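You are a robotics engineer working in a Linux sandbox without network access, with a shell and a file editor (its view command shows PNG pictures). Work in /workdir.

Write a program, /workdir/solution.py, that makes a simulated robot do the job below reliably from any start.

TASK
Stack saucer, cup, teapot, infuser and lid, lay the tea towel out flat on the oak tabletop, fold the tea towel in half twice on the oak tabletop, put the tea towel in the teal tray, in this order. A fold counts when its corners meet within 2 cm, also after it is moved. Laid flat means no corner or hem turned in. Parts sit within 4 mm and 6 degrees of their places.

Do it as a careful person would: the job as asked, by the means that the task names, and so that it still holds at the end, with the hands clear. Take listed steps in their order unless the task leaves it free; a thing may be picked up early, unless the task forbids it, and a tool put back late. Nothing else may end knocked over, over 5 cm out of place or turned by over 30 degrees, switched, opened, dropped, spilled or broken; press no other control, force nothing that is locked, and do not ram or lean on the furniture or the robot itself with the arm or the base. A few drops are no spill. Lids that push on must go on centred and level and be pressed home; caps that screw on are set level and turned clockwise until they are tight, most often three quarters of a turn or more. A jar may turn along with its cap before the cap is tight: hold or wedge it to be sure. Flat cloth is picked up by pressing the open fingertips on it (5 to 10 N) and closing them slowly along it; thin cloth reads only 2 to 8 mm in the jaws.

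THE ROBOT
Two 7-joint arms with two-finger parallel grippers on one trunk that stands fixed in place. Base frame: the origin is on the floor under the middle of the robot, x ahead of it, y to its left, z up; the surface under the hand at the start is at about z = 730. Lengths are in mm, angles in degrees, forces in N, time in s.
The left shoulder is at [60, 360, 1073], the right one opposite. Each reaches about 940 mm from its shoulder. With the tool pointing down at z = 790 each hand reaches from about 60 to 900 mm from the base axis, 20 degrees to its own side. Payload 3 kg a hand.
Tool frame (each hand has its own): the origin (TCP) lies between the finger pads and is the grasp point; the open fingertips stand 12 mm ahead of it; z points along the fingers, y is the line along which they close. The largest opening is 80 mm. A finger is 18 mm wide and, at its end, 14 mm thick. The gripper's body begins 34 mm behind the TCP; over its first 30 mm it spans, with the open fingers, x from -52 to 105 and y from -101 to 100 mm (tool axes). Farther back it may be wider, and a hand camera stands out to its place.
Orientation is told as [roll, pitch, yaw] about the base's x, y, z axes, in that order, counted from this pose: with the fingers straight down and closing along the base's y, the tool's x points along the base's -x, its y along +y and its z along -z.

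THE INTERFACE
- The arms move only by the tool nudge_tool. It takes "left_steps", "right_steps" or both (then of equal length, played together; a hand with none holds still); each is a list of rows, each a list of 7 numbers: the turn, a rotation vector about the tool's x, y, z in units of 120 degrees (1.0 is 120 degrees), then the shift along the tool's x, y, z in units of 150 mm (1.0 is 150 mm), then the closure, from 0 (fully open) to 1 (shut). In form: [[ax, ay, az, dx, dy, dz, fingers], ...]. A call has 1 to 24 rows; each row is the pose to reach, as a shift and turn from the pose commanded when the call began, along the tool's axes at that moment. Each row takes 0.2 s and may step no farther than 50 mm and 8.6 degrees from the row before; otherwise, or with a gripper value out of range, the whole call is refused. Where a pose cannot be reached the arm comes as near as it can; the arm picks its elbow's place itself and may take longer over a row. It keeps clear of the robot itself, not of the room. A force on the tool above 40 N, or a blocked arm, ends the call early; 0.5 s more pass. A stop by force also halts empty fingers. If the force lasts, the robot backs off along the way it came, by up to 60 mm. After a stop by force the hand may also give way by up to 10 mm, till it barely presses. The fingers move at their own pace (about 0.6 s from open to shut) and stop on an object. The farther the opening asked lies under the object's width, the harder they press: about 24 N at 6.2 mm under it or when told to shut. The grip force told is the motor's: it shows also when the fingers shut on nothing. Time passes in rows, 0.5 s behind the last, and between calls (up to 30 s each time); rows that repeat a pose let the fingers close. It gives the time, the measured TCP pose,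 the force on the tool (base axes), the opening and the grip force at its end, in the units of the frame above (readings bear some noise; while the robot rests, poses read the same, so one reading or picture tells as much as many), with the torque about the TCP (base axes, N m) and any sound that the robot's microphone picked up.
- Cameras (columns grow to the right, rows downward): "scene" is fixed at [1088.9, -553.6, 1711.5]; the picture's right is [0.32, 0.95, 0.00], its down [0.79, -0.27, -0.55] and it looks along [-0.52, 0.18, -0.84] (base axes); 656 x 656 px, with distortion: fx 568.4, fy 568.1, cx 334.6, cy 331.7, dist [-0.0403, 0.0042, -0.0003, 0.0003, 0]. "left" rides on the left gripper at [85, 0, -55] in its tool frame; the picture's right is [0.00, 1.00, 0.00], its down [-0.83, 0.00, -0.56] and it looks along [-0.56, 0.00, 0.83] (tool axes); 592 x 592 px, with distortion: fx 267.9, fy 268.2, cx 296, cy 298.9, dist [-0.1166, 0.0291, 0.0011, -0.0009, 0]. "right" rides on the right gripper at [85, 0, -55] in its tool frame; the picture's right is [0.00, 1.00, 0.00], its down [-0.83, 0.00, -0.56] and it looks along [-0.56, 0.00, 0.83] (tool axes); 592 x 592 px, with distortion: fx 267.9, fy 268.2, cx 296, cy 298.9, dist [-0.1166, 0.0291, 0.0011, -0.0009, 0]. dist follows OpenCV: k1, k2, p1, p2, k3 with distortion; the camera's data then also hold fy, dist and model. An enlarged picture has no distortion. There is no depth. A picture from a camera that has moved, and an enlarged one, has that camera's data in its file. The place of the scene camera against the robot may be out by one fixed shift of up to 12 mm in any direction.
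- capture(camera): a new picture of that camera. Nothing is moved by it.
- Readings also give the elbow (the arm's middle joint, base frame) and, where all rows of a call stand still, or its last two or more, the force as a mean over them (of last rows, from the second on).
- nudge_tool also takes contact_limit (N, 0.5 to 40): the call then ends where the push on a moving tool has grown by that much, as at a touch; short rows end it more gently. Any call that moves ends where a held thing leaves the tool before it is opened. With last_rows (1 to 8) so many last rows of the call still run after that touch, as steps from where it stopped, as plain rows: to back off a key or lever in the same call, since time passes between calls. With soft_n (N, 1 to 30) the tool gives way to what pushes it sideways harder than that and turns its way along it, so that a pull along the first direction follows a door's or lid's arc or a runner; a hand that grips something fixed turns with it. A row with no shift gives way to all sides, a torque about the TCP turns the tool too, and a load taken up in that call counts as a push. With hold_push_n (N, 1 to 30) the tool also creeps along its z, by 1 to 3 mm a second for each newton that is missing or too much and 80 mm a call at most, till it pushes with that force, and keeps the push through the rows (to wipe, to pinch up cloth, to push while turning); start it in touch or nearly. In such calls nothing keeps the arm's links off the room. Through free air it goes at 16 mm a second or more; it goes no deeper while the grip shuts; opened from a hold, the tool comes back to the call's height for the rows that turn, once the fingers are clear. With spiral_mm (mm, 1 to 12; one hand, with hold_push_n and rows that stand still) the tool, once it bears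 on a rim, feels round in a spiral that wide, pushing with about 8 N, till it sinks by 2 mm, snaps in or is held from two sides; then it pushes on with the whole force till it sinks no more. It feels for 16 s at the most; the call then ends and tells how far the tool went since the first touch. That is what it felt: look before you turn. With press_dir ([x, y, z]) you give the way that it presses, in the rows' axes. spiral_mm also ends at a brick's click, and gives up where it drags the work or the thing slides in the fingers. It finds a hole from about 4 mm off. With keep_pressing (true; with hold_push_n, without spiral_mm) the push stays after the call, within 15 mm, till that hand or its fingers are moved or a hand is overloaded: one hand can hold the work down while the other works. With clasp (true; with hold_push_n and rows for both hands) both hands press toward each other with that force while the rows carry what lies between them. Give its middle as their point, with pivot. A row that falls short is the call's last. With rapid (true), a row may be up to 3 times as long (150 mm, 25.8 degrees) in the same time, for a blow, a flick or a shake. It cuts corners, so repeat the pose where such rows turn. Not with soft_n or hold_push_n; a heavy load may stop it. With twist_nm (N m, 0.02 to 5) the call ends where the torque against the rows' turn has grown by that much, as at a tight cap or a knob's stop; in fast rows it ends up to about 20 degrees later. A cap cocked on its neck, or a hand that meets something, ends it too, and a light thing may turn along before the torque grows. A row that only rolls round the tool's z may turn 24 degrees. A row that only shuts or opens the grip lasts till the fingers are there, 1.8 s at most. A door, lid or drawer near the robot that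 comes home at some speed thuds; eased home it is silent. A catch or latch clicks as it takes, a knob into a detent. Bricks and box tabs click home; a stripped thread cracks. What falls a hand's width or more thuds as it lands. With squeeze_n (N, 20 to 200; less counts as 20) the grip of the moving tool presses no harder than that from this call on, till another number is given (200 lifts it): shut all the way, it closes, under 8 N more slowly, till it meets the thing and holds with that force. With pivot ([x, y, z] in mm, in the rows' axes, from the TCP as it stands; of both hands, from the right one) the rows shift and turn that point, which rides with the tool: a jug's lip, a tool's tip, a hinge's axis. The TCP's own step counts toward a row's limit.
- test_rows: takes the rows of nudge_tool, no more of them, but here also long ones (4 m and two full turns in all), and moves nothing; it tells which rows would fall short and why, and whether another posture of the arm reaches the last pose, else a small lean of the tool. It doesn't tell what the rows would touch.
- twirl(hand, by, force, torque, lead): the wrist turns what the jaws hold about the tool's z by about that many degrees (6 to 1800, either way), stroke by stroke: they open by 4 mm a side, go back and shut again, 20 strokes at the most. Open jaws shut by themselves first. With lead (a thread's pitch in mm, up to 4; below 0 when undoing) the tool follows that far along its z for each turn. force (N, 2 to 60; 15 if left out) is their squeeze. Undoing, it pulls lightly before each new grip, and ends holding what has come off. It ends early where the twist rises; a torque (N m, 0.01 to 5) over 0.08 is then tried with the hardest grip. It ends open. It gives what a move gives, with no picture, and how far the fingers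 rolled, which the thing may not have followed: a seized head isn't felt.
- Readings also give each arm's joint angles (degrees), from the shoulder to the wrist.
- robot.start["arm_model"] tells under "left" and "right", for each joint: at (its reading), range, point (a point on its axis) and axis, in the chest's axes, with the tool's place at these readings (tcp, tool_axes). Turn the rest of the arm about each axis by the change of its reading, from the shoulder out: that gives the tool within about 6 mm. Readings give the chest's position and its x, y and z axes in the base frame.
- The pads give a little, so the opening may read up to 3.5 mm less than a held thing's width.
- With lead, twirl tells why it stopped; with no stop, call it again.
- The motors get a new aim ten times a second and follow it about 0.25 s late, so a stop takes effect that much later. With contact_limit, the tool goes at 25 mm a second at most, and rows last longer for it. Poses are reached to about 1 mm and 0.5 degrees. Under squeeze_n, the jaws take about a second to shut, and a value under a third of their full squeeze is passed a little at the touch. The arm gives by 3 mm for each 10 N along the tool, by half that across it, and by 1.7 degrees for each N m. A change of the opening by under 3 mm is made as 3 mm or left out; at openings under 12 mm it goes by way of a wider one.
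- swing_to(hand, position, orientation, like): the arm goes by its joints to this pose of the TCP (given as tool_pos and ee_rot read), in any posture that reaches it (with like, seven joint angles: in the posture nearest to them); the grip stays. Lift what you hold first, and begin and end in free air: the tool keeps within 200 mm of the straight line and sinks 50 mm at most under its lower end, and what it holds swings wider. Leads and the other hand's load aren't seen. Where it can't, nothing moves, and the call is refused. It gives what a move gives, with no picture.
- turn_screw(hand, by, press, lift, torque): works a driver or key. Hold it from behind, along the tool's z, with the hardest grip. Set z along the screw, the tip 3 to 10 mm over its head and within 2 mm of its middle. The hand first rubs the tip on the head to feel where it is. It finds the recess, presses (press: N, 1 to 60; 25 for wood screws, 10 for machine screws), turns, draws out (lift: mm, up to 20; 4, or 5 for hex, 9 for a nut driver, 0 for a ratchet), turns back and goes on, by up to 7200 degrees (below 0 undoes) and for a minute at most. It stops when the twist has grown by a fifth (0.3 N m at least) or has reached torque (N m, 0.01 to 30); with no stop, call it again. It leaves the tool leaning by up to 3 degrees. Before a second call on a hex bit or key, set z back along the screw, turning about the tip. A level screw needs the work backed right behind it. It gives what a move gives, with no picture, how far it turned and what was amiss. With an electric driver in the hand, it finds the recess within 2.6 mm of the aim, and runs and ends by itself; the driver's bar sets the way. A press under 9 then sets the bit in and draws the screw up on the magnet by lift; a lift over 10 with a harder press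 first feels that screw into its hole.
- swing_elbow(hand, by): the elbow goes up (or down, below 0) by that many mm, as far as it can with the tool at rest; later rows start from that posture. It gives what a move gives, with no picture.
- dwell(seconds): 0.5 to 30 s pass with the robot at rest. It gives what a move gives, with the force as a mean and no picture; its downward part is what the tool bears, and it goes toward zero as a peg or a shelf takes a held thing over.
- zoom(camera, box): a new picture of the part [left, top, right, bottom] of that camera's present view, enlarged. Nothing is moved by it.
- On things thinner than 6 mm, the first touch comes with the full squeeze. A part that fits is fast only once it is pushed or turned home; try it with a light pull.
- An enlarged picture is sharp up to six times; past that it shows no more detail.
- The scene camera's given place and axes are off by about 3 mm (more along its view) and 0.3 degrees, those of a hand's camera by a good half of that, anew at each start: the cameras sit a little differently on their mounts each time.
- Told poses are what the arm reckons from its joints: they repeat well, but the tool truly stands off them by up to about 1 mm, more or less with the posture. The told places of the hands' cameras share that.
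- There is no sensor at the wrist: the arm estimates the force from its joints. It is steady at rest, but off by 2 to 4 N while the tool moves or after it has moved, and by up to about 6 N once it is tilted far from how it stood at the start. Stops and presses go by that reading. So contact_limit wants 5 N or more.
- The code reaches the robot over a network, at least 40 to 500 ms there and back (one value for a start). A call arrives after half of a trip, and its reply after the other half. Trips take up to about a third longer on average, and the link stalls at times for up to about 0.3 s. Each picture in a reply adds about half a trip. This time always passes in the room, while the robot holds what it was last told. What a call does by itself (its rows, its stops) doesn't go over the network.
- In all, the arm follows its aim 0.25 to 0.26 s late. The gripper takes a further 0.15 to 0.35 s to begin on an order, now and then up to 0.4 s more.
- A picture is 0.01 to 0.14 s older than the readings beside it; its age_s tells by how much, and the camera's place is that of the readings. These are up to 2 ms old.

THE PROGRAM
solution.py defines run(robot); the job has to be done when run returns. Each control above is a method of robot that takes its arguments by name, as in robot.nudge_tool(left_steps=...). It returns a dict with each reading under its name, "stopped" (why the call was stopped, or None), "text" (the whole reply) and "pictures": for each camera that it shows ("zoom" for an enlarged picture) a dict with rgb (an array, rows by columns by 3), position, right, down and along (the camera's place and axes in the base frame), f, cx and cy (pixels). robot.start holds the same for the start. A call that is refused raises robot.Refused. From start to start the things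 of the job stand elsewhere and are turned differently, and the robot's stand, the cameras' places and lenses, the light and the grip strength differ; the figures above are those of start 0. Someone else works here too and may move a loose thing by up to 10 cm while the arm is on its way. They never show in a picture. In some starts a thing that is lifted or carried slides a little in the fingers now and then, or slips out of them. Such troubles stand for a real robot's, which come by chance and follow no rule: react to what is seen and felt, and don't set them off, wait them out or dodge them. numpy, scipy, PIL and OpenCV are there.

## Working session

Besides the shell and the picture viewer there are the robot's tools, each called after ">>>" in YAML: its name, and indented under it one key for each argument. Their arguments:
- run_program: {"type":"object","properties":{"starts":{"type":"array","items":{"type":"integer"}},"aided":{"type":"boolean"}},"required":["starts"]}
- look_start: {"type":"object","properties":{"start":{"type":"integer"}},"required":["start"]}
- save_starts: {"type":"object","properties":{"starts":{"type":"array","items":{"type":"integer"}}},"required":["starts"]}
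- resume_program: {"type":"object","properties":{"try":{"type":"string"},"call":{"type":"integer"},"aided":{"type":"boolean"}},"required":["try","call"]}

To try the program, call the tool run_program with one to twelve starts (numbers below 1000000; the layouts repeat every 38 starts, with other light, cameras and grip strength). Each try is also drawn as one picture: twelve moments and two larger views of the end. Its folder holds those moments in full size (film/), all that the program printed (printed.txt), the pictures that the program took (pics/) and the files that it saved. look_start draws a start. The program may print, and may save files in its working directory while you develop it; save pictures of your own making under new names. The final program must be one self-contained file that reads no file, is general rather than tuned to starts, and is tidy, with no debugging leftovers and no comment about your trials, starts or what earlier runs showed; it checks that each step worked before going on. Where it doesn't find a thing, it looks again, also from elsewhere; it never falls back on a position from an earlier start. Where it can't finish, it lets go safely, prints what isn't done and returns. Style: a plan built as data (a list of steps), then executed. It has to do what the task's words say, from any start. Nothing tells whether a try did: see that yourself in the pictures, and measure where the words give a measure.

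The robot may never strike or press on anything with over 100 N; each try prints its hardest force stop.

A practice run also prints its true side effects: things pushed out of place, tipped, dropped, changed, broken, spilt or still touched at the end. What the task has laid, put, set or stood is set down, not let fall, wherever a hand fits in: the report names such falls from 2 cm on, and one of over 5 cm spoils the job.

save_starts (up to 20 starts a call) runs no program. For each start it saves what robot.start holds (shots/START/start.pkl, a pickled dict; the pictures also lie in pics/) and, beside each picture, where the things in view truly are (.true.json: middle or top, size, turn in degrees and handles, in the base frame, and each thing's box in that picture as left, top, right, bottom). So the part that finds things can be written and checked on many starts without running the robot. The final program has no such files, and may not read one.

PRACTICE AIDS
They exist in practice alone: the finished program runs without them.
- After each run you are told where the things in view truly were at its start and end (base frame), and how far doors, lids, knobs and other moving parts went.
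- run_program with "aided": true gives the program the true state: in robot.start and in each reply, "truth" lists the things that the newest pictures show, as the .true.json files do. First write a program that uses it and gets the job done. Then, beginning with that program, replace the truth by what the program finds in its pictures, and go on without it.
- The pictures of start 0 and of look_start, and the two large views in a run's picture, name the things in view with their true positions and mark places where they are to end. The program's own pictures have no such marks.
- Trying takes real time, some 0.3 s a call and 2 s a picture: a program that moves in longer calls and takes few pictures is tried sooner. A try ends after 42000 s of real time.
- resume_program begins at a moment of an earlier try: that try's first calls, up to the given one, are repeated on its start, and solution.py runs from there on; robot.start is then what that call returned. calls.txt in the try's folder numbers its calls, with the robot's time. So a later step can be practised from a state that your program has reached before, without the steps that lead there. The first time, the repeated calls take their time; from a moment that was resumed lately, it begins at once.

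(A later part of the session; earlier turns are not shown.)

```bash
cd /workdir && cat dev/tea.py dev/job.py
```

```text
# ---------------------------------------------------------------- finding the tea things

DARKER, BRIGHTER, BLUER, WHITER, EITHER = (0.2, 0.2, -1.0), (0, 0, 1.0), (-0.5, -0.9, -0.3), (0.5, 0.9, 0.3), None


@dataclass(frozen=True)
class Part:
    """A round part, measured from the middle of its foot.

    rims: circles that show as edges: radius, height, the change of tone going outward, weight, and the
        range of elevations, in the plane through the axis, from which they show.
    marks: circles that lie on one kind of surface: radius, height, kind.
    limbs: points (radius, height) on the handle; a negative radius is on the spout.
    seat: how far above this part's foot the next one stands.
    grip: the grasp point's radius and height, and how far the fingers lean toward the axis there.
    jaws: the opening to come with, and the width that the held part reads.
    """
    name: str
    radius: float
    height: float
    seat: float
    rims: tuple
    marks: tuple
    grip: tuple = ()
    jaws: tuple = ()
    limbs: tuple = ()


SAUCER = Part("saucer", 61.0, 15.0, 5.0,
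              rims=((59.3, 15.0, BLUER, 1.0, 0, 180), (61.0, 15.0, WHITER, 0.5, 92, 180)),
              marks=((20, 7, "china"), (42, 11, "china"), (54, 14, "china"), (68, 10, "wood")))
CUP = Part("cup", 45.0, 50.0, 42.0,
           rims=((45.1, 50.0, DARKER, 1.0, 0, 180), (41.9, 48.5, EITHER, 0.3, 0, 180),
                 (45.1, 43.0, BLUER, 1.0, 0, 78), (45.1, 38.0, WHITER, 1.0, 0, 78)),
           marks=((10, 50, "grey"), (28, 50, "grey"), (40, 50, "grey"), (52, 45, "wood")),
           grip=(42.8, 42.0, 5.0), jaws=(26.0, 5.0),
           limbs=((52, 42), (58, 43), (64, 40), (68, 30)))
TEAPOT = Part("teapot", 50.0, 72.0, 32.0,
              rims=((22.5, 70.5, BRIGHTER, 1.0, 100, 180), (22.5, 70.5, BRIGHTER, 1.0, 80, 100),
                    (24.0, 72.0, BRIGHTER, 0.5, 0, 80), (50.0, 36.0, EITHER, 1.0, 90, 116),
                    (50.0, 18.0, EITHER, 1.0, 55, 88), (50.0, 22.0, BLUER, 1.0, 0, 70)),
              marks=((8, 71, "dark"), (18, 71, "dark"), (29, 67, "china"), (43, 48, "grey"), (57, 30, "wood")),
              grip=(0.0, 79.5, 0.0), jaws=(62.0, 52.5),
              limbs=((57, 53), (66, 56), (76, 55), (82, 42), (79, 27), (66, 22),
                     (-56, 35), (-63, 42), (-66, 52), (-72, 62)))
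INFUSER = Part("infuser", 26.6, 49.0, 42.0,
               rims=((26.6, 49.0, EITHER, 1.0, 0, 180), (19.4, 49.0, EITHER, 0.6, 0, 180),
                     (17.8, 47.5, EITHER, 0.6, 0, 180), (26.6, 39.5, EITHER, 0.7, 0, 70),
                     (21.5, 0.0, EITHER, 0.7, 0, 70)),
               marks=((6, 48, "dark"), (14, 48, "dark"), (23, 49, "grey"), (34, 44, "wood")),
               grip=(0.0, 51.0, 0.0), jaws=(68.0, 52.0))
LID = Part("lid", 27.0, 29.0, 0.0,
           rims=((27.0, 10.0, DARKER, 1.0, 85, 180), (27.0, 7.0, DARKER, 1.0, 0, 85),
                 (7.75, 24.0, WHITER, 0.4, 70, 115)),
           marks=((3, 27, "blue"), (17, 12, "china"), (24, 10, "china"), (33, 8, "wood")),
           grip=(0.0, 29.0, 0.0), jaws=(36.0, 15.0))
PARTS = (SAUCER, CUP, TEAPOT, INFUSER, LID)


@dataclass
class Placing:
    """Where a part is: the middle of its foot, its axis, and the heading of its handle."""
    foot: np.ndarray
    axis: np.ndarray
    handle: float = 0.0

    def at(self, height):
        return self.foot + self.axis * height

    def tilt(self):
        return float(np.degrees(np.arccos(np.clip(self.axis[2], -1, 1))))


def spokes(axis, count):
    first = unit(np.cross(axis, np.eye(3)[np.argmin(np.abs(axis))]))
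    angles = np.arange(count)[:, None] * 2 * np.pi / count
    return np.cos(angles) * first + np.sin(angles) * np.cross(axis, first)


def surfaces(view):
    """For each kind of surface, how much each pixel looks like it."""
    red, yellow, light = np.moveaxis(view.tones, -1, 0)
    warmth = 1.5 * red + yellow
    blue = ramp(-yellow, 0.2, 0.45)
    grey = ramp(-np.abs(warmth + 0.08), -0.36, -0.22) * (1 - blue)
    shade = np.median(light[warmth > 0.45]) if np.any(warmth > 0.45) else np.median(light)
    bright = ramp(light, shade - 0.1, shade + 0.3)
    return dict(china=grey * bright, grey=grey, dark=grey * (1 - ramp(light, shade + 0.1, shade + 0.55)),
                blue=blue, wood=ramp(warmth, 0.16, 0.3))


def mark_match(views, kinds, part, feet, axis=UP, on_ground=True):
    """From 0 to 1, how well the pictures show the part standing at each of these places."""
    matches = []
    for radius, height, kind in part.marks if on_ground else part.marks[:-1]:
        points = feet[..., None, :] + axis * height + spokes(axis, 16) * radius
        values, count = pooled(views, [images[kind] for images in kinds], points)
        matches.append(np.where(count > 0, values, 0.3).mean(-1))
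    matches += matches[-1:] * on_ground
    return np.exp(np.log(np.array(matches) * 0.9 + 0.1).mean(0))


def rim_match(view, gradient, part, foot, axis, gain):
    """From 0 to 1, how well the picture's edges follow the rims of the part at this place."""
    outward = spokes(axis, 72)
    table = np.array([(r, h, weight, low, high) for r, h, _, weight, low, high in part.rims])[:, None]
    points = foot + axis * table[..., 1:2] + outward * table[..., :1]
    sight = view.origin - points
    elevation = np.degrees(np.arctan2(sight @ axis, np.sum(sight * outward, -1)))
    pixels = view.project(points)
    along = np.roll(pixels, 1, 1) - np.roll(pixels, -1, 1)
    normal = along[..., ::-1] * [1, -1] / np.maximum(np.linalg.norm(along, axis=-1, keepdims=True), 1e-6)
    (across, seen), (down, _) = view.sample(gradient[0], points), view.sample(gradient[1], points)
    change = across * normal[..., :1] + down * normal[..., 1:]
    strength = np.array([np.linalg.norm(row, axis=-1) if rim[2] is None else row @ rim[2]
                         for rim, row in zip(part.rims, change)])
    strength = np.maximum(strength, 0) * gain
    weight = table[..., 2] * seen * ramp(elevation - table[..., 3], -2, 2) * ramp(table[..., 4] - elevation, -2, 2)
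    return float(np.sum(weight * strength / (strength + 1)) / max(weight.sum(), 30.0))


def fit_part(view, part, guess, search=6.0):
    """Refines a placing until the part's rims lie on the picture's edges. Gives it with the match."""
    middle, axis = guess.at(part.height * 0.8), guess.axis
    scale = view.focal[0] / norm(middle - view.origin)
    first, second = spokes(axis, 4)[:2]

    def placing(x):
        tilted = unit(axis + (first * x[3] + second * x[4]) / 40.0)
        return Placing(middle + x[:3] - tilted * part.height * 0.8, tilted, guess.handle)

    x, match = np.zeros(5), 0.0
    for blur in (1.6, 0.7, 0.3):
        sigma = max(blur * scale, 0.5)
        smooth = cv2.GaussianBlur(view.tones, (0, 0), sigma)
        gradient = [cv2.Sobel(smooth, cv2.CV_32F, *order) / 8 * np.hypot(sigma, 1.2) for order in ((1, 0), (0, 1))]

        def cost(y):
            trial = placing(y)
            return 2e-4 * (y[2:] @ y[2:]) - rim_match(view, gradient, part, trial.foot, trial.axis, 12.0)

        if blur > 1.0:
            shifts = np.arange(-search, search + 0.1, 2.0)
            x = min((np.array([*(first * a + second * b), 0.0, 0.0]) for a in shifts for b in shifts), key=cost)
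        for _ in range(2):
            simplex = x + np.vstack([np.zeros(5), np.eye(5) * blur * 1.5])
            best = optimize.minimize(cost, x, method="Nelder-Mead",
                                     options=dict(initial_simplex=simplex, xatol=0.03, fatol=1e-4, maxfev=350))
            x, match = best.x, -best.fun
    return placing(x), match


def likely_places(views, kinds, part, table):
    """The few places on the table where the pictures look most like the part, each with its match."""
    feet = table.grid(TABLE_HALF[0] - part.radius / 2, TABLE_HALF[1] - part.radius / 2, 4.0, 3.0).reshape(-1, 3)
    _, height, kind = part.marks[1]
    feet = feet[pooled(views, [images[kind] for images in kinds], feet + (part.marks[1][0], 0, height))[0] > 0.3]
    feet = feet[table.local(feet)[:, 1] > -150.0]
    match = mark_match(views, kinds, part, feet) if len(feet) else np.zeros(1)
    places = []
    while len(places) < 4 and match.max() > 0.7:
        near = np.linalg.norm(feet - feet[np.argmax(match)], axis=-1) < part.radius
        places.append((match.max(), feet[near & (match > 0.97 * match.max())].mean(0)))
        match[near] = 0.0
    return places


def search_parts(views, parts, table, taken=()):
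    """The likeliest placings of these parts that keep clear of each other; parts that don't show are left out."""
    kinds = [surfaces(view) for view in views]
    best, found = 0.0, {}
    for choice in product(*[likely_places(views, kinds, part, table) + [None] for part in parts]):
        chosen = {part: place for part, place in zip(parts, choice) if place}
        feet = [(part, foot) for part, (_, foot) in chosen.items()]
        worth = sum((match - 0.55) * part.radius for part, (match, _) in chosen.items())
        if worth > best and all(norm((p - q)[:2]) > 0.8 * (a.radius + b.radius)
                                for i, (a, p) in enumerate(feet) for b, q in [*feet[:i], *taken]):
            best, found = worth, {part: Placing(foot, UP) for part, foot in feet}
    return found


def handle_heading(views, part, placing):
    """The heading along which the pictures show the part's handle."""
    headings = np.arange(0.0, 360.0, 2.0)
    outward = np.array([bearing(angle) for angle in headings])[:, None]
    sideways, limbs = np.cross(UP, outward), np.array(part.limbs, float)
    points = placing.foot + outward * limbs[:, :1] + placing.axis * limbs[:, 1:]
    images = [surfaces(view)["china"] for view in views]
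    on, left, right = (pooled(views, images, points + sideways * offset)[0] for offset in (0.0, 10.0, -10.0))
    return float(headings[np.argmax(ndimage.gaussian_filter1d((on - 0.4 * (left + right)).mean(1), 1.5, mode="wrap"))])


# ---------------------------------------------------------------- the workplace

SPREAD = np.array([0, 1, 3, 7, 15, 30, 60, 120])


class Failed(Exception):
    """A step did not come out as it should."""


class Job:
    """The robot together with what it has found out about the table."""

    def __init__(self, robot):
        self.rig = Rig(robot)
        self.table = self.tray = self.tea_tray = self.towel = self.outline = None
        self.placings, self.homes, self.under = {}, {}, {}

    def posts(self, skip=()):
        """What stands on the table, as upright cylinders: x, y, radius, top."""
        posts = [(0.0, 0.0, 0.0, 0.0)]
        for part, placing in self.placings.items():
            if part not in skip:
                posts.append((*placing.foot[:2], part.radius, placing.foot[2] + part.height))
                posts += [(*(placing.foot + bearing(placing.handle) * r)[:2], 8.0, placing.foot[2] + h + 6.0)
                          for r, h in part.limbs]
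        for frame, half, height in ((self.tray, TRAY_HALF, TRAY_RIM), (self.tea_tray, TEA_TRAY_HALF, TEA_TRAY_RIM)):
            if frame:
                rim = frame.grid(*half, half[0] / 8)
                posts += [(*p[:2], 6.0, TABLE_Z + height) for p in (*rim[0], *rim[-1], *rim[:, 0], *rim[:, -1])]
        return np.array(posts)

    def clearance(self, p, axes, gap, posts):
        """How far the hand stays from the posts, from the table and from whatever lies beyond its far edge."""
        points = hand_points(p, axes, gap)
        beside = norm(points[:, None, :2] - posts[:, :2]) - posts[:, 2]
        room = min(np.maximum(beside, points[:, None, 2] - posts[:, 3]).min(),
                   points[-len(HAND_BODY):, 2].min() - TABLE_Z)
        return min(room, TABLE_HALF[0] + 20.0 - self.table.local(points)[:, 0].max()) if self.table else room

    def pose_cost(self, hand, p, axes, gap, posts):
        """The arm's strain in a pose plus a cost for coming near anything, the other shoulder included."""
        cost = strain(hand, p, axes)
        if cost < IMPOSSIBLE:
            room = self.clearance(p, axes, gap, posts)
            cost += 10.0 * lacking(room, 25.0) + (room < 4.0) * IMPOSSIBLE
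            cost += crowding(arm_line(hand, p, axes[:, 2]), SHOULDER[other(hand)][None])
        return cost

    def turn_cost(self, hand, p, axes):
        """A small cost for the turn of the wrist that the way to a pose takes."""
        here, now = self.rig.aim[hand]
        return abs(wrist_roll(hand, p, yaw_of(axes)) - wrist_roll(hand, here, yaw_of(now))) / 30.0

    def way(self, hand, p, axes, gap):
        """The poses of the lowest way to a pose that passes over everything."""
        here, now = self.rig.aim[hand]
        posts = self.posts()
        for floor in np.arange(TABLE_Z + 60.0, TABLE_Z + 330.0, 40.0):
            start, goal = ((at_height(q, max(q[2], floor)), r) for q, r in ((here, now), (p, axes)))
            poses = self.rig.route(hand, start, goal, gap, 8)
            if all(self.clearance(q, r, OPEN, posts) > 25.0 for q, r, _ in poses):
                break
        return [start, *self.rig.route(hand, start, goal, gap), (p, axes)]

    def legs_to(self, goals):
        """The legs that take empty hands to poses, given as {hand: (position, axes, gap)}."""
        ways = {hand: self.way(hand, *goal) for hand, goal in goals.items()}
        return [dict(zip(ways, poses), rows=0) for poses in zip(*ways.values())] + [{hand: () for hand in goals}]

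    def go(self, goals):
        if not self.rig.play(self.legs_to(goals)):
            raise Failed("the way of the " + " and the ".join(goals) + " hand was barred")

    def go_to_best(self, options, alone=True):
        """Takes a hand to the cheapest option (cost, hand, position, axes) that a dry run finds a way to."""
        options = sorted((option for option in options if option[0] < IMPOSSIBLE), key=lambda option: option[0])
        for rank in SPREAD[SPREAD < len(options)]:
            _, hand, p, axes = options[rank]
            if alone:
                self.park(other(hand))
            if self.rig.can(self.legs_to({hand: (p, axes, OPEN)})):
                self.go({hand: (p, axes, OPEN)})
                return hand
        raise Failed("no hand gets to where it could look from")

    def arm_line(self, hand):
        p, axes = self.rig.aim[hand]
        return arm_line(hand, p, axes[:, 2])

    def park(self, *hands):
        """Takes hands out of the way."""
        goals = {}
        for hand in hands:
            angle = 50.0 if hand == "left" else -50.0
            p = at_height(SHOULDER[hand] + bearing(angle) * 350.0, 1090.0)
            if norm(self.rig.aim[hand][0] - p) > 20.0:
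                goals[hand] = (p, tool_axes(angle), OPEN)
        if goals:
            self.go(goals)

    def look(self, target, distance, hands=HANDS):
        """A picture of a point from above, by the hand that gets there best. A single hand works round the other."""
        posts, options = self.posts(), []
        for hand, yaw, lean in product(hands, np.arange(0.0, 360.0, 20.0), (-17.0, -8.0, 0.0, 10.0, 20.0, 30.0)):
            axes = tool_axes(yaw, lean)
            p = target - axes @ (unit((-0.3, 0.0, 1.0)) * distance + CAMERA_AT)
            cost = self.pose_cost(hand, p, axes, OPEN, posts) + self.turn_cost(hand, p, axes) + (lean + 17.0) / 2
            if len(hands) == 1:
                cost += crowding(arm_line(hand, p, axes[:, 2]), self.arm_line(other(hand)))
            options.append((cost + norm(p - self.rig.aim[hand][0]) / 60.0, hand, p, axes))
        return self.capture(self.go_to_best(options, len(hands) > 1))

    def hover(self, target, distance, hands=HANDS, last=None):
        """Takes a hand over a point, so that its wrist can turn half round there, to about the yaw last."""
        posts, options = self.posts(), []
        for hand, yaw, lean in product(hands, np.arange(0.0, 360.0, 15.0), (0.0, -12.0, 12.0, -24.0, 24.0)):
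            pair = [tool_axes(yaw + half_turn, lean, azimuth(hand, target)) for half_turn in (180.0, 0.0)]
            p = target - pair[0][:, 2] * distance
            cost = sum(self.pose_cost(hand, p, axes, OPEN, posts) for axes in pair) + abs(lean)
            cost += self.turn_cost(hand, p, pair[0]) + (0.0 if last is None else abs(wrap(yaw - last)) / 10.0)
            options.append((cost + norm(p - self.rig.aim[hand][0]) / 60.0, hand, p, pair[0]))
        return self.go_to_best(options)

    def turn_half_round(self, hand):
        """Two looks half a turn apart cancel how the camera sits on its mount."""
        p, axes = self.rig.aim[hand]
        roll = np.copysign(90.0, wrist_roll(hand, p, yaw_of(axes)))
        self.rig.move(hand, (p, axes @ turn(UP, roll)), (p, axes @ turn(UP, 2 * roll)), (), swing=20.0)

    def capture(self, camera):
        """A picture in white light; a camera's first one of the tabletop tells its colour cast."""
        view = self.rig.capture(camera)
        if self.table and camera not in self.rig.cast:
            cast = colour_cast(view, self.table)
            if cast is not None:
                self.rig.cast[camera] = cast
                view.tones -= cast
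        return view


def survey(job):
    """Finds the table, the trays and the tea things."""
    rig = job.rig
    views = [rig.view(camera, picture) for camera, picture in rig.robot.start["pictures"].items()]
    job.table = job.table or find_table(views)
    if job.table is None:
        job.park(*HANDS)
        views += [rig.capture("scene")] + [job.look(np.array([520.0, y, TABLE_Z]), 420.0) for y in (-250.0, 250.0)]
        job.table = find_table(views)
    if job.table is None:
        raise Failed("the table was not found")
    views = [job.look(job.table.at(-60.0, v), 400.0) for v in (-220.0, 240.0)]
    job.table = find_table(views + [rig.view("scene", rig.robot.start["pictures"]["scene"])]) or job.table
    for u, v in ((40.0, 280.0), (-60.0, 0.0), (-150.0, 300.0), (60.0, -240.0)):
        views.append(job.look(job.table.at(u, v), 370.0))
        job.tray = find_tray(views, job.table, tealness, TRAY_HALF, TRAY_RIM)
        job.tea_tray = find_tray(views, job.table, brownness, TEA_TRAY_HALF, TEA_TRAY_RIM)
        job.placings = search_parts(views, PARTS, job.table)
        if job.tray and job.tea_tray and len(job.placings) == len(PARTS):
            break
    else:
        raise Failed("a tray or one of the tea things was not found")
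    for part in (CUP, TEAPOT):
        job.placings[part].handle = handle_heading(views, part, job.placings[part])
    job.towel = job.table.at(-60.0, 0.0)
```

```bash
cd /workdir && cat dev/stack.py dev/dbg.py dev/m1.py dev/m2.py dev/fake.py dev/ld.py
```

```text
# ---------------------------------------------------------------- stacking

HOVER = 95.0


def sight_part(job, hand, part, guess):
    """The part's placing from where the hand is, or None if it isn't near the guess."""
    view = job.rig.zoom(hand, guess.at(part.height * 0.7), part.radius + 28.0)
    placing, match = fit_part(view, part, guess, 10.0)
    marks = mark_match([view], [surfaces(view)], part, placing.foot, placing.axis, on_ground=False)
    note('sight', part, placing, match, marks)
    if match < 0.33 or marks < 0.65 or placing.tilt() > 25.0:
        return None
    if part.limbs:
        placing.handle += wrap(handle_heading([view], part, placing) - placing.handle,
                               180.0 if part is TEAPOT else 360.0)
    return placing


def measure(job, hand, part, last=None):
    """The mean of two looks at a part from opposite sides, or None if it isn't near where it was."""
    guess = job.placings[part]
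    job.hover(guess.at(part.height), HOVER, [hand], last)
    if hand not in job.rig.cast:
        job.capture(hand)
    first = sight_part(job, hand, part, guess)
    if first is None:
        return None
    job.turn_half_round(hand)
    guess = Placing(first.at(part.height) - guess.axis * part.height, guess.axis, first.handle)
    second = sight_part(job, hand, part, guess)
    if second is None or norm((first.at(part.height) - second.at(part.height))[:2]) > 12.0:
        return None
    placing = Placing((first.foot + second.foot) / 2, unit(first.axis + second.axis), (first.handle + second.handle) / 2)
    note('measure', part, placing)
    return placing


def find_again(job, part):
    """Searches round a part's last place, then over the whole table."""
    places = [job.placings[part].foot] + [job.table.at(u, v) for u, v in ((-60, 260), (-60, 0), (100, 200), (-60, -260))]
    taken = [(neighbour, placing.foot) for neighbour, placing in job.placings.items() if neighbour is not part]
    views = []
    for place in places:
        views.append(job.look(at_height(place, TABLE_Z), 330.0))
        found = search_parts(views, [part], job.table, taken)
        if found:
            job.placings[part] = found[part]
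            if part.limbs:
                found[part].handle = handle_heading(views, part, found[part])
            return
    raise Failed("the %s was not found" % part.name)


def floor_under(job, p):
    """The height of the tabletop or of the tea tray's floor at a point."""
    on_tray = np.all(np.abs(job.tea_tray.local(p)[:2]) < TEA_TRAY_HALF)
    return TABLE_Z + TRAY_FLOOR * on_tray


def inspect(job, hand, part, last=None):
    """Measures a part from close by, following it if it has been moved. Heights are taken from what it stands on."""
    for _ in range(3):
        placing = measure(job, hand, part, last)
        if placing:
            middle, base = placing.at(part.height * 0.8), job.under.get(part)
            floor = job.placings[base].foot[2] + base.seat if base else floor_under(job, middle)
            if placing.tilt() < 2.5:
                placing.foot, placing.axis = middle - UP * part.height * 0.8, UP
            if abs(placing.foot[2] - floor) < 8.0:
                placing.foot[2] = floor + 0.6 * part.radius * norm(placing.axis[:2])
            job.placings[part] = placing
            return placing
        find_again(job, part)
    raise Failed("the %s could not be measured" % part.name)


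def grasp_pose(part, placing, yaw, side, lean):
    """The tool's pose on a part; side tells on which side of the tool the part's axis lies."""
    radius, height, inward = part.grip
    across = bearing(yaw + 90.0) * side
    axes = turn(np.cross(across, UP), inward) @ tool_axes(yaw, lean)
    return placing.foot + tipped(placing.axis) @ (UP * height - across * radius), tipped(placing.axis) @ axes


def seat_of(job, base):
    """The placing that the next part has when it sits on the base."""
    placing = job.placings[base]
    return Placing(placing.at(base.height * 0.8) + UP * (base.seat - base.height * 0.8), UP, placing.handle)


def plan_transfer(job, part, seat, spins, hands=HANDS):
    """Chooses hand, grasp and one of the turns for taking a part to a placing."""
    source = job.placings[part]
    posts, end_posts = job.posts(skip=[part]), job.posts(skip=PARTS[:PARTS.index(part) + 1])
    grasps = [(yaw, 1.0) for yaw in np.arange(0.0, 360.0, 15.0)]
    if part is CUP:
        grasps = [(source.handle + way - 90.0 * side, side) for way in (0.0, 90.0, -90.0) for side in (1.0, -1.0)]
    options = []
    for hand, (yaw, side), lean in product(hands, grasps, (0.0, 10.0, -10.0, 20.0, -20.0, -30.0)):
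        p, axes = grasp_pose(part, source, yaw, side, lean)
        cost = job.pose_cost(hand, p, axes, part.jaws[0], posts) + strain(hand, at_height(p, seat.foot[2] + 90.0), axes)
        cost += abs(lean) * (3.0 if part is TEAPOT else 1.0) + job.turn_cost(hand, p, axes)
        cost += norm(job.rig.aim[hand][0] - p) / 50.0
        for spin in spins if cost < IMPOSSIBLE else ():
            q, final = grasp_pose(part, seat, yaw + spin, side, lean)
            roll = abs(wrist_roll(hand, q, yaw + spin) - wrist_roll(hand, p, yaw))
            total = cost + job.pose_cost(hand, q, final, part.jaws[0], end_posts) + roll / 20.0
            options.append((total + strain(hand, q + UP * 70.0, final), hand, yaw, side, lean, spin))
    if not options or min(options)[0] >= IMPOSSIBLE:
        raise Failed("no hand can take the %s to its place" % part.name)
    note('plan', part, min(options))
    return min(options)[1:]


def holds(rig, hand, part):
    return abs(rig.width(hand) - part.jaws[1]) < 3.5


def let_go(job, hand, gap, rise=70.0):
    rig = job.rig
    p, axes = rig.aim[hand]
    rig.move(hand, (None, None, gap))
    rig.move(hand, (p + UP * 30.0,), (p + UP * rise,), step=30.0)


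def pick(job, hand, part, p, axes):
    """Closes the hand on a part at a pose. Gives how far the tool stands from that pose, in its own axes."""
    rig, gap, wanted = job.rig, part.jaws[0], p
    job.park(other(hand))
    above = p + job.placings[part].axis * 20.0
    job.go({hand: (above + UP * 30.0, axes, gap)})
    clear = rig.move(hand, (above,), (), step=15.0, contact_limit=8.0)
    if clear and part is TEAPOT:
        rig.move(hand, (p - UP * 7.0,), step=8.0, contact_limit=5.0)
        wanted = p = at_height(p, rig.pose(hand)[0][2] + 2.0)
    if clear and rig.move(hand, (p,), step=8.0, contact_limit=8.0):
        rig.move(hand, (None, None, 0.0))
    if not holds(rig, hand, part):
        let_go(job, hand, gap)
        raise Failed("the %s was not gripped" % part.name)
    return axes.T @ (rig.pose(hand)[0] - wanted) * [1.0, 0.0, 1.0]


def carry(job, hand, part, p, axes):
    """Takes the held part to a pose of the tool, no higher than needed."""
    rig = job.rig
    here, now = rig.aim[hand]
    posts = job.posts(skip=[part])
    track = np.linspace(here, p, 12)[:, None, :2]
    near = np.linalg.norm(track - posts[:, :2], axis=-1).min(0) < posts[:, 2] + part.grip[0] + 90.0
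    z = max(p[2], here[2] + 25.0, posts[near, 3].max(initial=0.0) + part.grip[1] + 15.0)
    across = rig.route(hand, (at_height(here, z), now), (at_height(p, z), axes))
    rig.move(hand, (here + UP * 12.0,), (at_height(here, z),), *across, (p,), (), step=28.0, swing=6.0)
    if not holds(rig, hand, part):
        job.under.pop(part, None)
        job.placings[part] = Placing(at_height(rig.pose(hand)[0], TABLE_Z), UP)
        let_go(job, hand, part.jaws[0])
        find_again(job, part)
        raise Failed("the %s slipped out of the fingers" % part.name)


def lower(job, hand, p, axes, beyond):
    """Lowers the held part until it bears on something. Gives the height left to the pose, or None without a touch."""
    rig = job.rig
    rig.move(hand, (at_height(p, rig.aim[hand][0][2]), axes), ())
    if rig.move(hand, (p - UP * beyond,), step=5.0, contact_limit=6.0):
        return None
    return rig.pose(hand)[0][2] - p[2]


def put_down(job, hand, part, spot, p, axes):
    """Stands the held part on a free spot, for which the tool has this pose."""
    carry(job, hand, part, p + UP * 25.0, axes)
    lower(job, hand, p, axes, 10.0)
    job.under.pop(part, None)
    job.placings[part] = spot
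    let_go(job, hand, part.jaws[0])


def take_off(job, part):
    """Takes a part off the stack and back to where it came from."""
    spot = job.homes[part]
    spins = [wrap(spot.handle - job.placings[part].handle)] if part.limbs else (-45.0, 0.0, 45.0)
    hand, yaw, side, lean, spin = plan_transfer(job, part, spot, spins)
    pick(job, hand, part, *grasp_pose(part, job.placings[part], yaw, side, lean))
    put_down(job, hand, part, spot, *grasp_pose(part, spot, yaw + spin, side, lean))


def plan_stacking(job, part, base, hands=HANDS):
    """Chooses hand, grasp and turn for putting a part on its base. Handles end up along the table's depth."""
    handle, spins = job.placings[part].handle, np.arange(-90.0, 91.0, 45.0)
    if part.limbs:
        spins = [wrap(job.table.angle + way - handle) for way in (0.0, 180.0)]
    if part is TEAPOT:
        spins = [wrap(job.placings[base].handle - handle)]
    return plan_transfer(job, part, seat_of(job, base), spins, hands)


def stack(job, part, base):
    """Puts a part on its base and checks how it sits."""
    if part in job.under:
        take_off(job, part)
    hand = plan_stacking(job, part, base)[0]
    inspect(job, hand, base)
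    source = inspect(job, hand, part, plan_stacking(job, part, base, [hand])[1])
    hand, yaw, side, lean, spin = plan_stacking(job, part, base, [hand])
    grasp = grasp_pose(part, source, yaw, side, lean)
    miss = pick(job, hand, part, *grasp)
    seat = seat_of(job, base)
    p, axes = grasp_pose(part, seat, yaw + spin, side, lean)
    p = p + axes @ miss
    carry(job, hand, part, p + UP * (base.height - base.seat + 12.0), axes)
    left = lower(job, hand, p, axes, 4.0)
    note('down', part, left, job.capture(hand))
    if left is None or left > 7.0:
        put_down(job, hand, part, source, *grasp)
        raise Failed("the %s did not go into the %s" % (part.name, base.name))
    job.homes[part], job.under[part] = source, base
    job.placings[part] = Placing(seat.foot.copy(), UP, source.handle + spin)
    let_go(job, hand, part.jaws[0])
    placing = inspect(job, hand, part)
    off = placing.at(part.height * 0.8) - seat.at(part.height * 0.8)
    note('seated', part, off, placing.tilt())
    if placing.tilt() > 3.0 or norm(off[:2]) > 2.8 or abs(off[2]) > 6.0:
        raise Failed("the %s does not sit on the %s" % (part.name, base.name))


# ---- development only
import os, pickle, re, sys
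START = int(re.search(r'start(\d+)', os.getcwd()).group(1)) if re.search(r'start(\d+)', os.getcwd()) else -1
LOG = open('log.txt', 'a', buffering=1) if START >= 0 else sys.stdout
TRUTH = {}
JOB = []
NCALL = [0]
def log(*a): print(*a, file=LOG)
def r1(v): return np.round(np.asarray(v, float), 1).tolist()
STD = ('time_s', 'left_', 'right_', 'chest', 'left joints', 'right joints')
_call = Rig.call
def _logged(self, control, **kw):
    t = time.time()
    if not TRUTH:
        for th in self.robot.start.get('truth') or []: TRUTH[th['name']] = th
    rep = _call(self, control, **kw); NCALL[0] += 1
    for th in rep.get('truth') or []: TRUTH[th['name']] = th
    s = '#%d %s' % (NCALL[0], control)
    if control in ('nudge_tool', 'swing_to', 'dwell'):
        for h in HANDS:
            if h+'_steps' in kw or kw.get('hand') == h:
                s += ' %s[%d] %s %s F%s w%.1f/%.0f' % (h[0].upper(), len(kw.get(h+'_steps', [])), rep[h+'_tool_pos'], rep[h+'_ee_rot'], rep.get(h+'_mean force', rep[h+'_wrist_force']), rep[h+'_width'], rep[h+'_finger_force'])
        s += ' t=%s' % rep['time_s']
    else: s += ' %s' % kw.get('camera', '')
    if control == 'test_rows' and not any('would fall' in k for k in rep): return rep
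    if control in ('capture', 'zoom'):
        pic = list(rep['pictures'].values())[0]
        os.makedirs('shots', exist_ok=True)
        cv2.imwrite('shots/%03d.png' % NCALL[0], np.asarray(pic['rgb'])[..., ::-1])
        pickle.dump(dict(pic={k: v for k, v in pic.items() if k != 'rgb'}, truth=dict(TRUTH), camera=kw['camera'], control=control,
                         cast=self.cast.get(kw['camera']), reading={k: v for k, v in self.reading.items() if k not in ('pictures', 'text', 'truth', 'arm_model')}), open('shots/%03d.pkl' % NCALL[0], 'wb'))
    extra = [l for l in rep.get('text', '').split('\n') if l and not l.startswith(STD)] if control not in ('capture', 'zoom') else []
    log(s, 'real=%.0f' % (time.time()-t), ('STOP ' + str(rep['stopped'])) if rep.get('stopped') else '', *[e for e in extra if e != rep.get('stopped')])
    return rep
Rig.call = _logged
def truth(rig, name):
    if not TRUTH:
        for th in rig.robot.start.get('truth') or []: TRUTH[th['name']] = th
    return TRUTH[name]
def corners(rig, say=True):
    t = truth(rig, 'tea towel'); C = np.array(t['own_corners'])
    if say: log('   towel', C.astype(int).tolist(), t['lies_open'], t['top_z'], 'sides', [int(norm(C[i]-C[(i+1) % 4])) for i in range(4)])
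    return C

NAMES = dict(saucer='blue-rimmed saucer', cup='wide teacup', teapot='little teapot', infuser='tea infuser', lid='teapot lid')
def fmt(a):
    if isinstance(a, Part):
        t = TRUTH.get(NAMES[a.name])
        if not t: return a.name
        c = np.array(t['centre'], float)-(14*bearing(t['yaw']) if a is CUP else 0)
        return '%s[true %s y%d t%d]' % (a.name, r1(c), t['yaw'], t['tilt'])
    if isinstance(a, Placing): return 'foot%s tilt%s h%.0f' % (r1(a.foot), r1(np.degrees(a.axis[:2])), a.handle)
    if isinstance(a, Frame): return 'frame%s %.1f' % (r1(a.centre[:2]), a.angle)
    if isinstance(a, View): return ''
    if isinstance(a, Outline): return 'outline(%.0f%% sure %.2f)' % (a.area/TOWEL.prod()*100, a.sure.mean())
    if isinstance(a, str) and a == 'towel':
        t = TRUTH.get('tea towel')
        if not t or not JOB or not JOB[0].table: return a
        return 'TRUE%s %s' % (str([np.round(JOB[0].table.local(c)).astype(int).tolist() for c in t['own_corners']]).replace(' ', ''), t['lies_open'])
    if isinstance(a, (float, np.floating)): return '%.2f' % a
    if isinstance(a, np.ndarray): return str(r1(a))
    if isinstance(a, (tuple, list)): return '(' + ' '.join(fmt(x) for x in a) + ')'
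    return str(a)
def note(*a): log('   >', *[fmt(x) for x in a])
def run(robot):
    job = Job(robot)
    try:
        survey(job); note('survey', job.table, job.tray, job.tea_tray, *[x for kv in job.placings.items() for x in kv])
        for part, base in zip(PARTS[1:], PARTS):
            for attempt in range(3):
                try: stack(job, part, base); break
                except Failed as e: note('FAILED', e)
            else: break
    except Failed as e: note('FAILED', e)
    job.park(*HANDS)
def free_hands(job):
    rig = job.rig
    for hand in HANDS:
        if rig.gap[hand] < 20:
            if has_cloth(job, hand) and rig.aim[hand][0][2] > TABLE_Z + 90 and not has_cloth(job, other(hand)):
                try: convey(job, [{hand: (job.table.at(-150., lane(job), 300.), yaw_of(rig.aim[hand][1]))}, {hand: (job.table.at(-150., lane(job), 70.), yaw_of(rig.aim[hand][1]))}])
                except Failed as e: note('FAILED', e)
            release(job, [hand])
            job.park(hand)
def run(robot):
    job = Job(robot); JOB.append(job)
    try:
        survey(job); note('survey', job.table, job.tray, job.tea_tray, lane(job))
        for attempt in range(3):
            try: lay_out(job); break
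            except Failed as e: note('FAILED', e); free_hands(job)
        else: raise Failed('not flat')
        fold_lengthwise(job); fold_across(job); put_away(job)
    except Failed as e: note('FAILED', e)
# offline planner check with a kinematics-free fake robot
exec(open('/workdir/dev/ld.py').read())
def fmt(a):
    if isinstance(a,(float,np.floating)): return '%.0f'%a
    if isinstance(a,np.ndarray): return str(np.round(a).astype(int).tolist()).replace(' ','')
    if isinstance(a,(list,tuple)): return '('+' '.join(fmt(x) for x in a)+')'
    return str(a)
def note(*a):
    if a[0] in ('choose',): print('   ',*[fmt(x) for x in a])
class FR:
    def __init__(s,st): s.start=st
def fake_job(n):
    s,T=start(n); job=Job(FR(s)); t=T['oak tabletop']; job.table=Frame(np.array(t.get('top',t.get('centre')),float),t['yaw']+90)
    tb=job.table; job.tea_tray=Frame(tb.at(-71,278),tb.angle); job.tray=Frame(tb.at(-80,-300),tb.angle)
    z=4.
    for p in PARTS: job.placings[p]=Placing(tb.at(-176,230,z),UP,tb.angle); z+=p.seat
    rig=job.rig; rig.can=lambda legs: True
    def play(legs,step=48.,swing=8.4,**o):
        rows=rig.samples(legs,step,swing)
        if rows:
            for h,(p,a,g) in rows[-1].items(): rig.aim[h]=(p,a); rig.gap[h]=g
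        return True
    rig.play=play; rig.width=lambda h: 2.0 if rig.gap[h]==0 else rig.gap[h]; rig.pose=lambda h: rig.aim[h]
    return job
if __name__=='__main__':
  for n in map(int,sys.argv[1:]):
    job=fake_job(n); tb=job.table; print(n,r1(tb.centre),tb.angle,'lane',lane(job))
    for holder in HANDS:
        job.park(*HANDS); job.rig.aim[holder]=(tb.at(-100,60,20),tool_axes(azimuth(holder,tb.centre))); job.rig.gap[holder]=0.
        t=time.time(); tip=trail(job,holder); print('    tip',fmt(tb.local(tip)),'%.1fs'%(time.time()-t))
        f=other(holder); job.rig.aim[f]=(tip+UP*20,tool_axes(heading(job.rig.aim[holder][0]-tip))); job.rig.gap[f]=0.
        t=time.time(); k,st,c=plan_crown(job,380.); print('    keeper',k,fmt(tb.local(c)),'%.1fs'%(time.time()-t))
    convey(job,st); f=other(k); job.rig.aim[f]=(c+UP*20,tool_axes(heading(job.rig.aim[k][0]-c)))
    stretch=lambda j,l: 240.; spread(job)
import sys, pickle, glob, json, os
_src=''.join(open('/workdir/dev/%s.py'%m).read() for m in ('core','sight','tea','job','stack','cloth','towel') if os.path.exists('/workdir/dev/%s.py'%m))
def note(*a): pass
exec(compile(_src,'lib','exec'))
def load(f):
    d=pickle.load(open(f,'rb')); pic=dict(d['pic'], rgb=cv2.imread(f[:-3]+'png')[...,::-1].copy())
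    v=View(pic, d['reading'].get(d['camera']+'_width'))
    if d.get('cast') is not None: v.tones-=d['cast']
    return v, d
def shot(run, n): return load(glob.glob('/workdir/runs/%s*/shots/%03d.pkl'%(run,n))[0])
def sample(view, P):
    v,seen=view.sample(view.rgb,P); return (v*np.where(seen,1,0.4)[...,None]).astype(np.uint8)
def start(n):
    s=pickle.load(open('/workdir/shots/%d/start.pkl'%n,'rb')); T={}
    for c in ('scene','left','right'):
        d=json.load(open('/workdir/shots/%d/pics/000_%s.true.json'%(n,c)))
        for t in (d if isinstance(d,list) else d['things']): T[t['name']]=t
    return s,T
def save(im,name='a'): cv2.imwrite('/workdir/view/%s.png'%name,np.ascontiguousarray(im)[...,::-1])
def tile(ims,cols):
    ims=list(ims); ims+=[np.zeros_like(ims[0])]*(-len(ims)%cols)
    return np.vstack([np.hstack(ims[i:i+cols]) for i in range(0,len(ims),cols)])
def r1(v): return np.round(np.asarray(v, float), 1).tolist()
def overlay(v,part,pl,size=300):
    c=v.project(pl.at(part.height*0.6)); half=v.focal[0]/norm(pl.at(part.height*0.6)-v.origin)*(part.radius*1.25+12); k=size/2/half
    im=cv2.warpAffine(v.rgb,np.array([[k,0,size/2-k*c[0]],[0,k,size/2-k*c[1]]]),(size,size),flags=cv2.INTER_CUBIC)
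    S=spokes(pl.axis,48)
    for r,h,w,wt,lo,hi in part.rims:
        P=pl.at(h)+S*r; s=v.origin-P; e=np.degrees(np.arctan2(s@pl.axis,(s*S).sum(-1)))
        for p in (v.project(P)[(e>lo)&(e<hi)]-c)*k+size/2: cv2.circle(im,(int(p[0]*8),int(p[1]*8)),6,(255,0,0),-1,cv2.LINE_AA,3)
    return im
NAMES=dict(saucer='blue-rimmed saucer',cup='wide teacup',teapot='little teapot',infuser='tea infuser',lid='teapot lid')
def true_placing(T,part):
    t=T[NAMES[part.name]]; c=np.array(t['centre'],float)
    if part is CUP: c-=14*bearing(t['yaw'])
    return Placing(c-UP*part.height/2,UP,t['yaw'])
```

```bash
cd /workdir && cat dev/cloth.py
```

```text
# ---------------------------------------------------------------- seeing the towel

TOWEL = np.array([392.0, 270.0])


def yellowness(view):
    red, yellow, _ = np.moveaxis(view.tones, -1, 0)
    return (ramp(yellow - red, 0.28, 0.62) * ramp(red, -0.2, -0.05)).astype(np.float32)


@dataclass
class Tip:
    """A pointed place of the outline, with a pinch (middle, heading into the cloth) along each of its edges."""
    point: np.ndarray
    angle: float
    pinches: list


class Outline:
    """The towel as it shows from above: its area, its middle, and points 2 mm apart round its rim."""
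    CELL = 1.5

    def __init__(self, views, table):
        points = table.grid(TABLE_HALF[0] + 45.0, TABLE_HALF[1], self.CELL, 2.0)[:-int(45.0 / self.CELL)]
        cover, count = pooled(views, [yellowness(view) for view in views], points)
        labels, number = ndimage.label(ndimage.binary_opening(ndimage.gaussian_filter(cover, 0.7) > 0.5))
        sizes = np.bincount(labels.ravel(), minlength=2)[1:] * self.CELL ** 2
        if sizes.max() < 1500.0:
            raise Failed("the towel was not seen")
        mask = ndimage.binary_fill_holes(labels == np.argmax(sizes) + 1)
        self.area, self.middle = mask.sum() * self.CELL ** 2, points[mask].mean(0)
        contour = max(cv2.findContours(mask.astype(np.uint8), cv2.RETR_EXTERNAL, cv2.CHAIN_APPROX_NONE)[0], key=len)
        columns, rows = contour[:, 0].T
        rim = ndimage.gaussian_filter1d(points[rows, columns], 1.0, axis=0, mode="wrap")
        length = np.cumsum(norm(rim - np.roll(rim, 1, 0)))
        chosen = np.searchsorted(length, np.arange(0.0, length[-1], 2.0))
        self.rim, self.sure = rim[chosen], ndimage.binary_erosion(count > 0, iterations=3)[rows, columns][chosen]
        if np.cross(self.rim, np.roll(self.rim, -1, 0))[:, 2].sum() < 0:
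            self.rim, self.sure = self.rim[::-1], self.sure[::-1]
        self.rim += np.cross(unit(np.roll(self.rim, -2, 0) - np.roll(self.rim, 2, 0)), UP) * self.CELL / 2

    def tips(self):
        rim, count = self.rim, len(self.rim)
        ahead, behind = np.roll(rim, -18, 0) - rim, np.roll(rim, 18, 0) - rim
        angle = (heading(behind) - heading(ahead)) % 360.0
        sharpest = (angle == ndimage.minimum_filter1d(angle, 31, mode="wrap")) & (angle < 140.0)
        tips = []
        for i in np.flatnonzero(sharpest & ndimage.minimum_filter1d(self.sure, 31, mode="wrap")):
            pinches = []
            for way in (1, -1):
                near, middle, far, across = (rim[(i + way * k) % count] for k in (4, 15, 27, -15))
                inward = np.cross(UP, unit(far - near)) * way
                pinches.append((middle + inward * min(12.0, norm(across - middle) / 2), heading(inward)))
            tips.append(Tip(rim[i], angle[i], pinches))
        return tips

    def box(self, angle):
        """The frame and the size of the rectangle that the rim follows, with u nearest to this heading."""
        centre, _, turned = cv2.minAreaRect(self.rim[:, :2].astype(np.float32))
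        frame = Frame((*centre, 0.0), angle + wrap(turned - angle, 90.0))
        for _ in range(3):
            local = frame.local(self.rim)[:, :2]
            half, sides, slopes = np.abs(local).max(0), np.zeros((2, 2)), []
            for axis, sign in product((0, 1), (-1, 1)):
                on = (local[:, axis] * sign > half[axis] / 2) & (np.abs(local[:, 1 - axis]) < 0.7 * half[1 - axis])
                along, out = local[on, 1 - axis], local[on, axis]
                if on.sum() < 10:
                    return frame, 2 * half
                sides[axis, (sign + 1) // 2] = np.median(out)
                slopes.append((np.polyfit(along, out, 1)[0] * (1 if axis else -1), half[1 - axis] ** 2))
            slope = np.average(np.array(slopes)[:, 0], weights=np.array(slopes)[:, 1])
            frame = Frame(frame.at(*sides.mean(1)), frame.angle + np.degrees(np.arctan(slope)))
        return frame, sides[:, 1] - sides[:, 0]

    def edges_across(self, frame, u, band=25.0):
        """Where the rim lies on both sides of a frame's u axis, near this place along it."""
        local = frame.local(self.rim)
        near = local[np.abs(local[:, 0] - u) < band, 1]
        if not (np.any(near < 0) and np.any(near > 0)):
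            raise Failed("the towel has lost its shape")
        return np.array([np.median(near[near < 0]), np.median(near[near > 0])])

    def dents(self, frame, size):
        """How far the rim stays from each corner of a rectangle, and its deepest dent anywhere."""
        corners = frame.at(size[0] / 2 * np.array([-1, -1, 1, 1]), size[1] / 2 * np.array([-1, 1, -1, 1]), 2.0)
        return norm(self.rim - corners[:, None]).min(1), -frame.outside(size / 2, self.rim).min()


def see_towel(job, closely=False):
    """The outline of the towel on the table. Closely takes two looks from right above it."""
    views = []
    for place in (job.towel, job.table.at(-120.0, -150.0), job.table.at(-120.0, 120.0), job.table.at(100.0, 0.0)):
        if closely and not views:
            hand = job.hover(place, 360.0)
            views.append(job.capture(hand))
            job.turn_half_round(hand)
            views.append(job.capture(hand))
        else:
            views.append(job.look(place, 430.0))
        try:
            outline = Outline(views, job.table)
        except Failed:
            continue
        job.towel = outline.middle
        note('towel', outline)
        if outline.sure.mean() > 0.97 or len(views) > 3:
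            return outline
    raise Failed("the towel was not found")


# ---------------------------------------------------------------- handling cloth

def clear_of_trays(job, points):
    return np.minimum(job.tray.outside(TRAY_HALF, points), job.tea_tray.outside(TEA_TRAY_HALF, points))


def clear_of_china(job, points):
    """How far points are from the tea things, their handles included."""
    room = np.inf
    for part, placing in job.placings.items():
        radius = max([part.radius] + [r for r, _ in part.limbs]) / 2 + part.radius / 2
        beside = norm((points - placing.foot)[..., :2]) - radius
        room = np.minimum(room, np.maximum(beside, points[..., 2] - placing.foot[2] - part.height))
    return room


def stage_cost(job, stage):
    """The cost of hands at places, given as {hand: (positions, yaws)} for any number of candidates at once."""
    cost, lines = 0.0, []
    for hand, (p, yaw) in stage.items():
        lean, reached = lean_for_reach(hand, p)
        sin, cos = (f(np.radians(lean))[..., None] for f in (np.sin, np.cos))
        lines.append(arm_line(hand, p, bearing(azimuth(hand, p)) * sin - UP * cos))
        cost = cost + (lean / 15.0) ** 2 + ~reached * IMPOSSIBLE
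        cost = cost + lacking(160.0 - np.abs(wrist_roll(hand, p, yaw)), 25.0, 4.0)
        cost = cost + lacking(clear_of_china(job, lines[-1][..., :3, :]).min(-1), 110.0, 8.0)
        cost = cost + lacking(p[..., 0], 230.0) + lacking(-job.table.local(p)[..., 0], 130.0 - TABLE_HALF[0])
    return cost + crowding(*lines, *(SHOULDER[other(hand)][None] for hand in stage if len(stage) == 1))


def facing(places):
    """A stage in which the two hands turn their narrow sides to each other."""
    return {hand: (p, heading(places[other(hand)] - p)) for hand, p in places.items()}


def legs_through(job, stages):
    """Legs through stages, with the tools leant for reach. Two hands turn round each other without parting."""
    now = {hand: (p, yaw_of(axes)) for hand, (p, axes) in job.rig.aim.items()}
    legs = []
    for stage in stages:
        rolls = {hand: [wrist_roll(hand, *now[hand]), wrist_roll(hand, *stage[hand])] for hand in stage}
        parts = max(max(abs(rolls[hand][1] - rolls[hand][0]) / 60.0, norm(p - now[hand][0]) / 170.0)
                    for hand, (p, _) in stage.items())
        for share in np.linspace(0.0, 1.0, int(parts) + 2)[1:]:
            places = {hand: now[hand][0] + (p - now[hand][0]) * share for hand, (p, _) in stage.items()}
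            if len(stage) == 2:
                spans = [at_height(x["left"][0] - x["right"][0], 0.0) for x in (now, stage)]
                angle = heading(spans[0]) + wrap(heading(spans[1]) - heading(spans[0])) * share
                half = bearing(angle) * np.interp(share, (0, 1), norm(spans)) / 2
                middle = (places["left"] + places["right"]) / 2
                places = {hand: at_height(middle + half * side, places[hand][2]) for hand, side in zip(HANDS, (1, -1))}
            legs.append({hand: (p, leant_for_reach(hand, p, np.interp(share, (0, 1), rolls[hand]) - wrist_roll(hand, p, 0.0)))
                         for hand, p in places.items()})
        now.update(stage)
    return legs


def choose(job, what, costs, stages_of):
    """The index of the cheapest candidate whose stages clear everything and pass a dry run."""
    order, posts = np.argsort(costs, axis=None), job.posts()
    for flat in order[SPREAD[SPREAD < len(order)]]:
        index = np.unravel_index(flat, costs.shape)
        if costs[index] < IMPOSSIBLE:
            legs = legs_through(job, stages_of(index))
            room = min(job.clearance(*pose, 40.0, posts) for leg in legs for pose in leg.values())
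            note('choose', what, costs[index], room, [[(hand[0], job.table.local(p)) for hand, (p, _) in s.items()] for s in stages_of(index)])
            if room > 6.0 and job.rig.can(legs):
                return index
    raise Failed("no way was found to " + what)


def has_cloth(job, hand):
    return job.rig.gap[hand] == 0.0 and job.rig.width(hand) > 1.1


def convey(job, stages, step=40.0):
    """Takes the cloth through stages and checks that the hands still have it."""
    arrived = job.rig.play(legs_through(job, stages), step=step)
    note('convey', 'towel')
    if not all(has_cloth(job, hand) for stage in stages for hand in stage):
        raise Failed("the towel slipped out of the fingers")
    if not arrived:
        raise Failed("the hands did not get through with the towel")


def raised(job, hands, h):
    """The stage right above where the hands are."""
    return {hand: (at_height(job.rig.aim[hand][0], TABLE_Z + h), yaw_of(job.rig.aim[hand][1])) for hand in hands}


def press_pose(job, hand, point, yaw, gap, beside=False):
    """The cost and the pose for setting both fingertips on a point, closing across this yaw or its opposite."""
    posts, options = job.posts(), []
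    for half_turn, lean in product((0.0, 180.0), (0.0, 10.0, -10.0, 20.0, -20.0, 30.0, -30.0)):
        axes = tool_axes(yaw + half_turn, lean)
        p = at_height(point, TABLE_Z + 2.0 - TIP * axes[2, 2] + 9.0 * abs(axes[2, 0]))
        cost = job.pose_cost(hand, p, axes, gap, posts) + abs(lean) + half_turn / 20.0
        if beside:
            cost += crowding(arm_line(hand, p, axes[:, 2]), job.arm_line(other(hand)))
            cost += abs(wrap(yaw + half_turn - heading(job.rig.aim[other(hand)][0] - p))) / 8.0
        options.append((cost, p, axes))
    return min(options, key=lambda option: option[0])


def press(job, poses, gap, force, close):
    """Presses the open fingertips on the cloth at poses ({hand: (position, axes)}) and may close them along it."""
    rig = job.rig
    above = {hand: (p + UP * 60.0, axes, gap) for hand, (p, axes) in poses.items()}
    down = [{hand: (p + UP * 8.0,) for hand, (p, _) in poses.items()}]
    if not rig.can(job.legs_to(above) + down):
        raise Failed("the hand does not get to the towel")
    job.go(above)
    rig.play(down, step=26.0)
    upright = all(axes[2, 2] < -0.999 for _, axes in poses.values())
    for hands in [list(poses)] if upright else [[hand] for hand in poses]:
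        legs = [dict(dict.fromkeys(hands, ()), rows=5)]
        if close:
            legs += [dict(dict.fromkeys(hands, (None, None, 0.0)), rows=6), dict(dict.fromkeys(hands, ()), rows=2)]
        rig.play(legs, hold_push_n=force, press_dir=[float(x) for x in -poses[hands[0]][1][2]])


def pinch(job, poses, gap, force=7.0):
    """Pinches up the cloth at poses. Tells whether every hand has it."""
    press(job, poses, gap, force, True)
    job.rig.play([{hand: (job.rig.aim[hand][0] + UP * 8.0,) for hand in poses}])
    note('pinch', [job.table.local(p) for p, _ in poses.values()], 'towel')
    return all(has_cloth(job, hand) for hand in poses)


def release(job, hands, gap=50.0):
    rig = job.rig
    rig.play([dict.fromkeys(hands, (None, None, gap))])
    rig.play([{hand: (rig.aim[hand][0] + UP * 90.0,) for hand in hands}], step=30.0)


def pinch_tip(job, hands, tips, beside=False):
    """Pinches the best of some tips, given as (cost, tip). Gives the hand that has it, or None."""
    options = []
    for hand, (cost, tip) in product(hands, tips):
        for point, inward in tip.pinches:
            strain, p, axes = press_pose(job, hand, point, inward, 40.0, beside)
            options.append((cost + strain + lacking(-job.table.outside(TABLE_HALF, point), 25.0, 2.0), hand, p, axes))
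    cost, hand, p, axes = min(options, key=lambda option: option[0], default=(IMPOSSIBLE,) * 4)
    if cost >= IMPOSSIBLE:
        return None
    if not beside:
        job.park(other(hand))
    if pinch(job, {hand: (p, axes)}, 40.0):
        return hand
    release(job, [hand], 40.0)
    return None


def stretch(job, longest):
    """Parts the hands slowly until the cloth between them is taut. Gives how far apart they then are."""
    rig = job.rig
    span = rig.aim["left"][0] - rig.aim["right"][0]
    outward = unit(span) * max(longest - norm(span), 6.0) / 2
    places = {hand: rig.aim[hand][0] + outward * side for hand, side in zip(HANDS, (1, -1))}
    rig.play([{hand: (p, leant_for_reach(hand, p, yaw_of(rig.aim[hand][1]))) for hand, p in places.items()}],
             step=5.0, contact_limit=5.0)
    note('stretch', norm(rig.pose("left")[0] - rig.pose("right")[0]), 'towel')
    return norm(rig.pose("left")[0] - rig.pose("right")[0])
```

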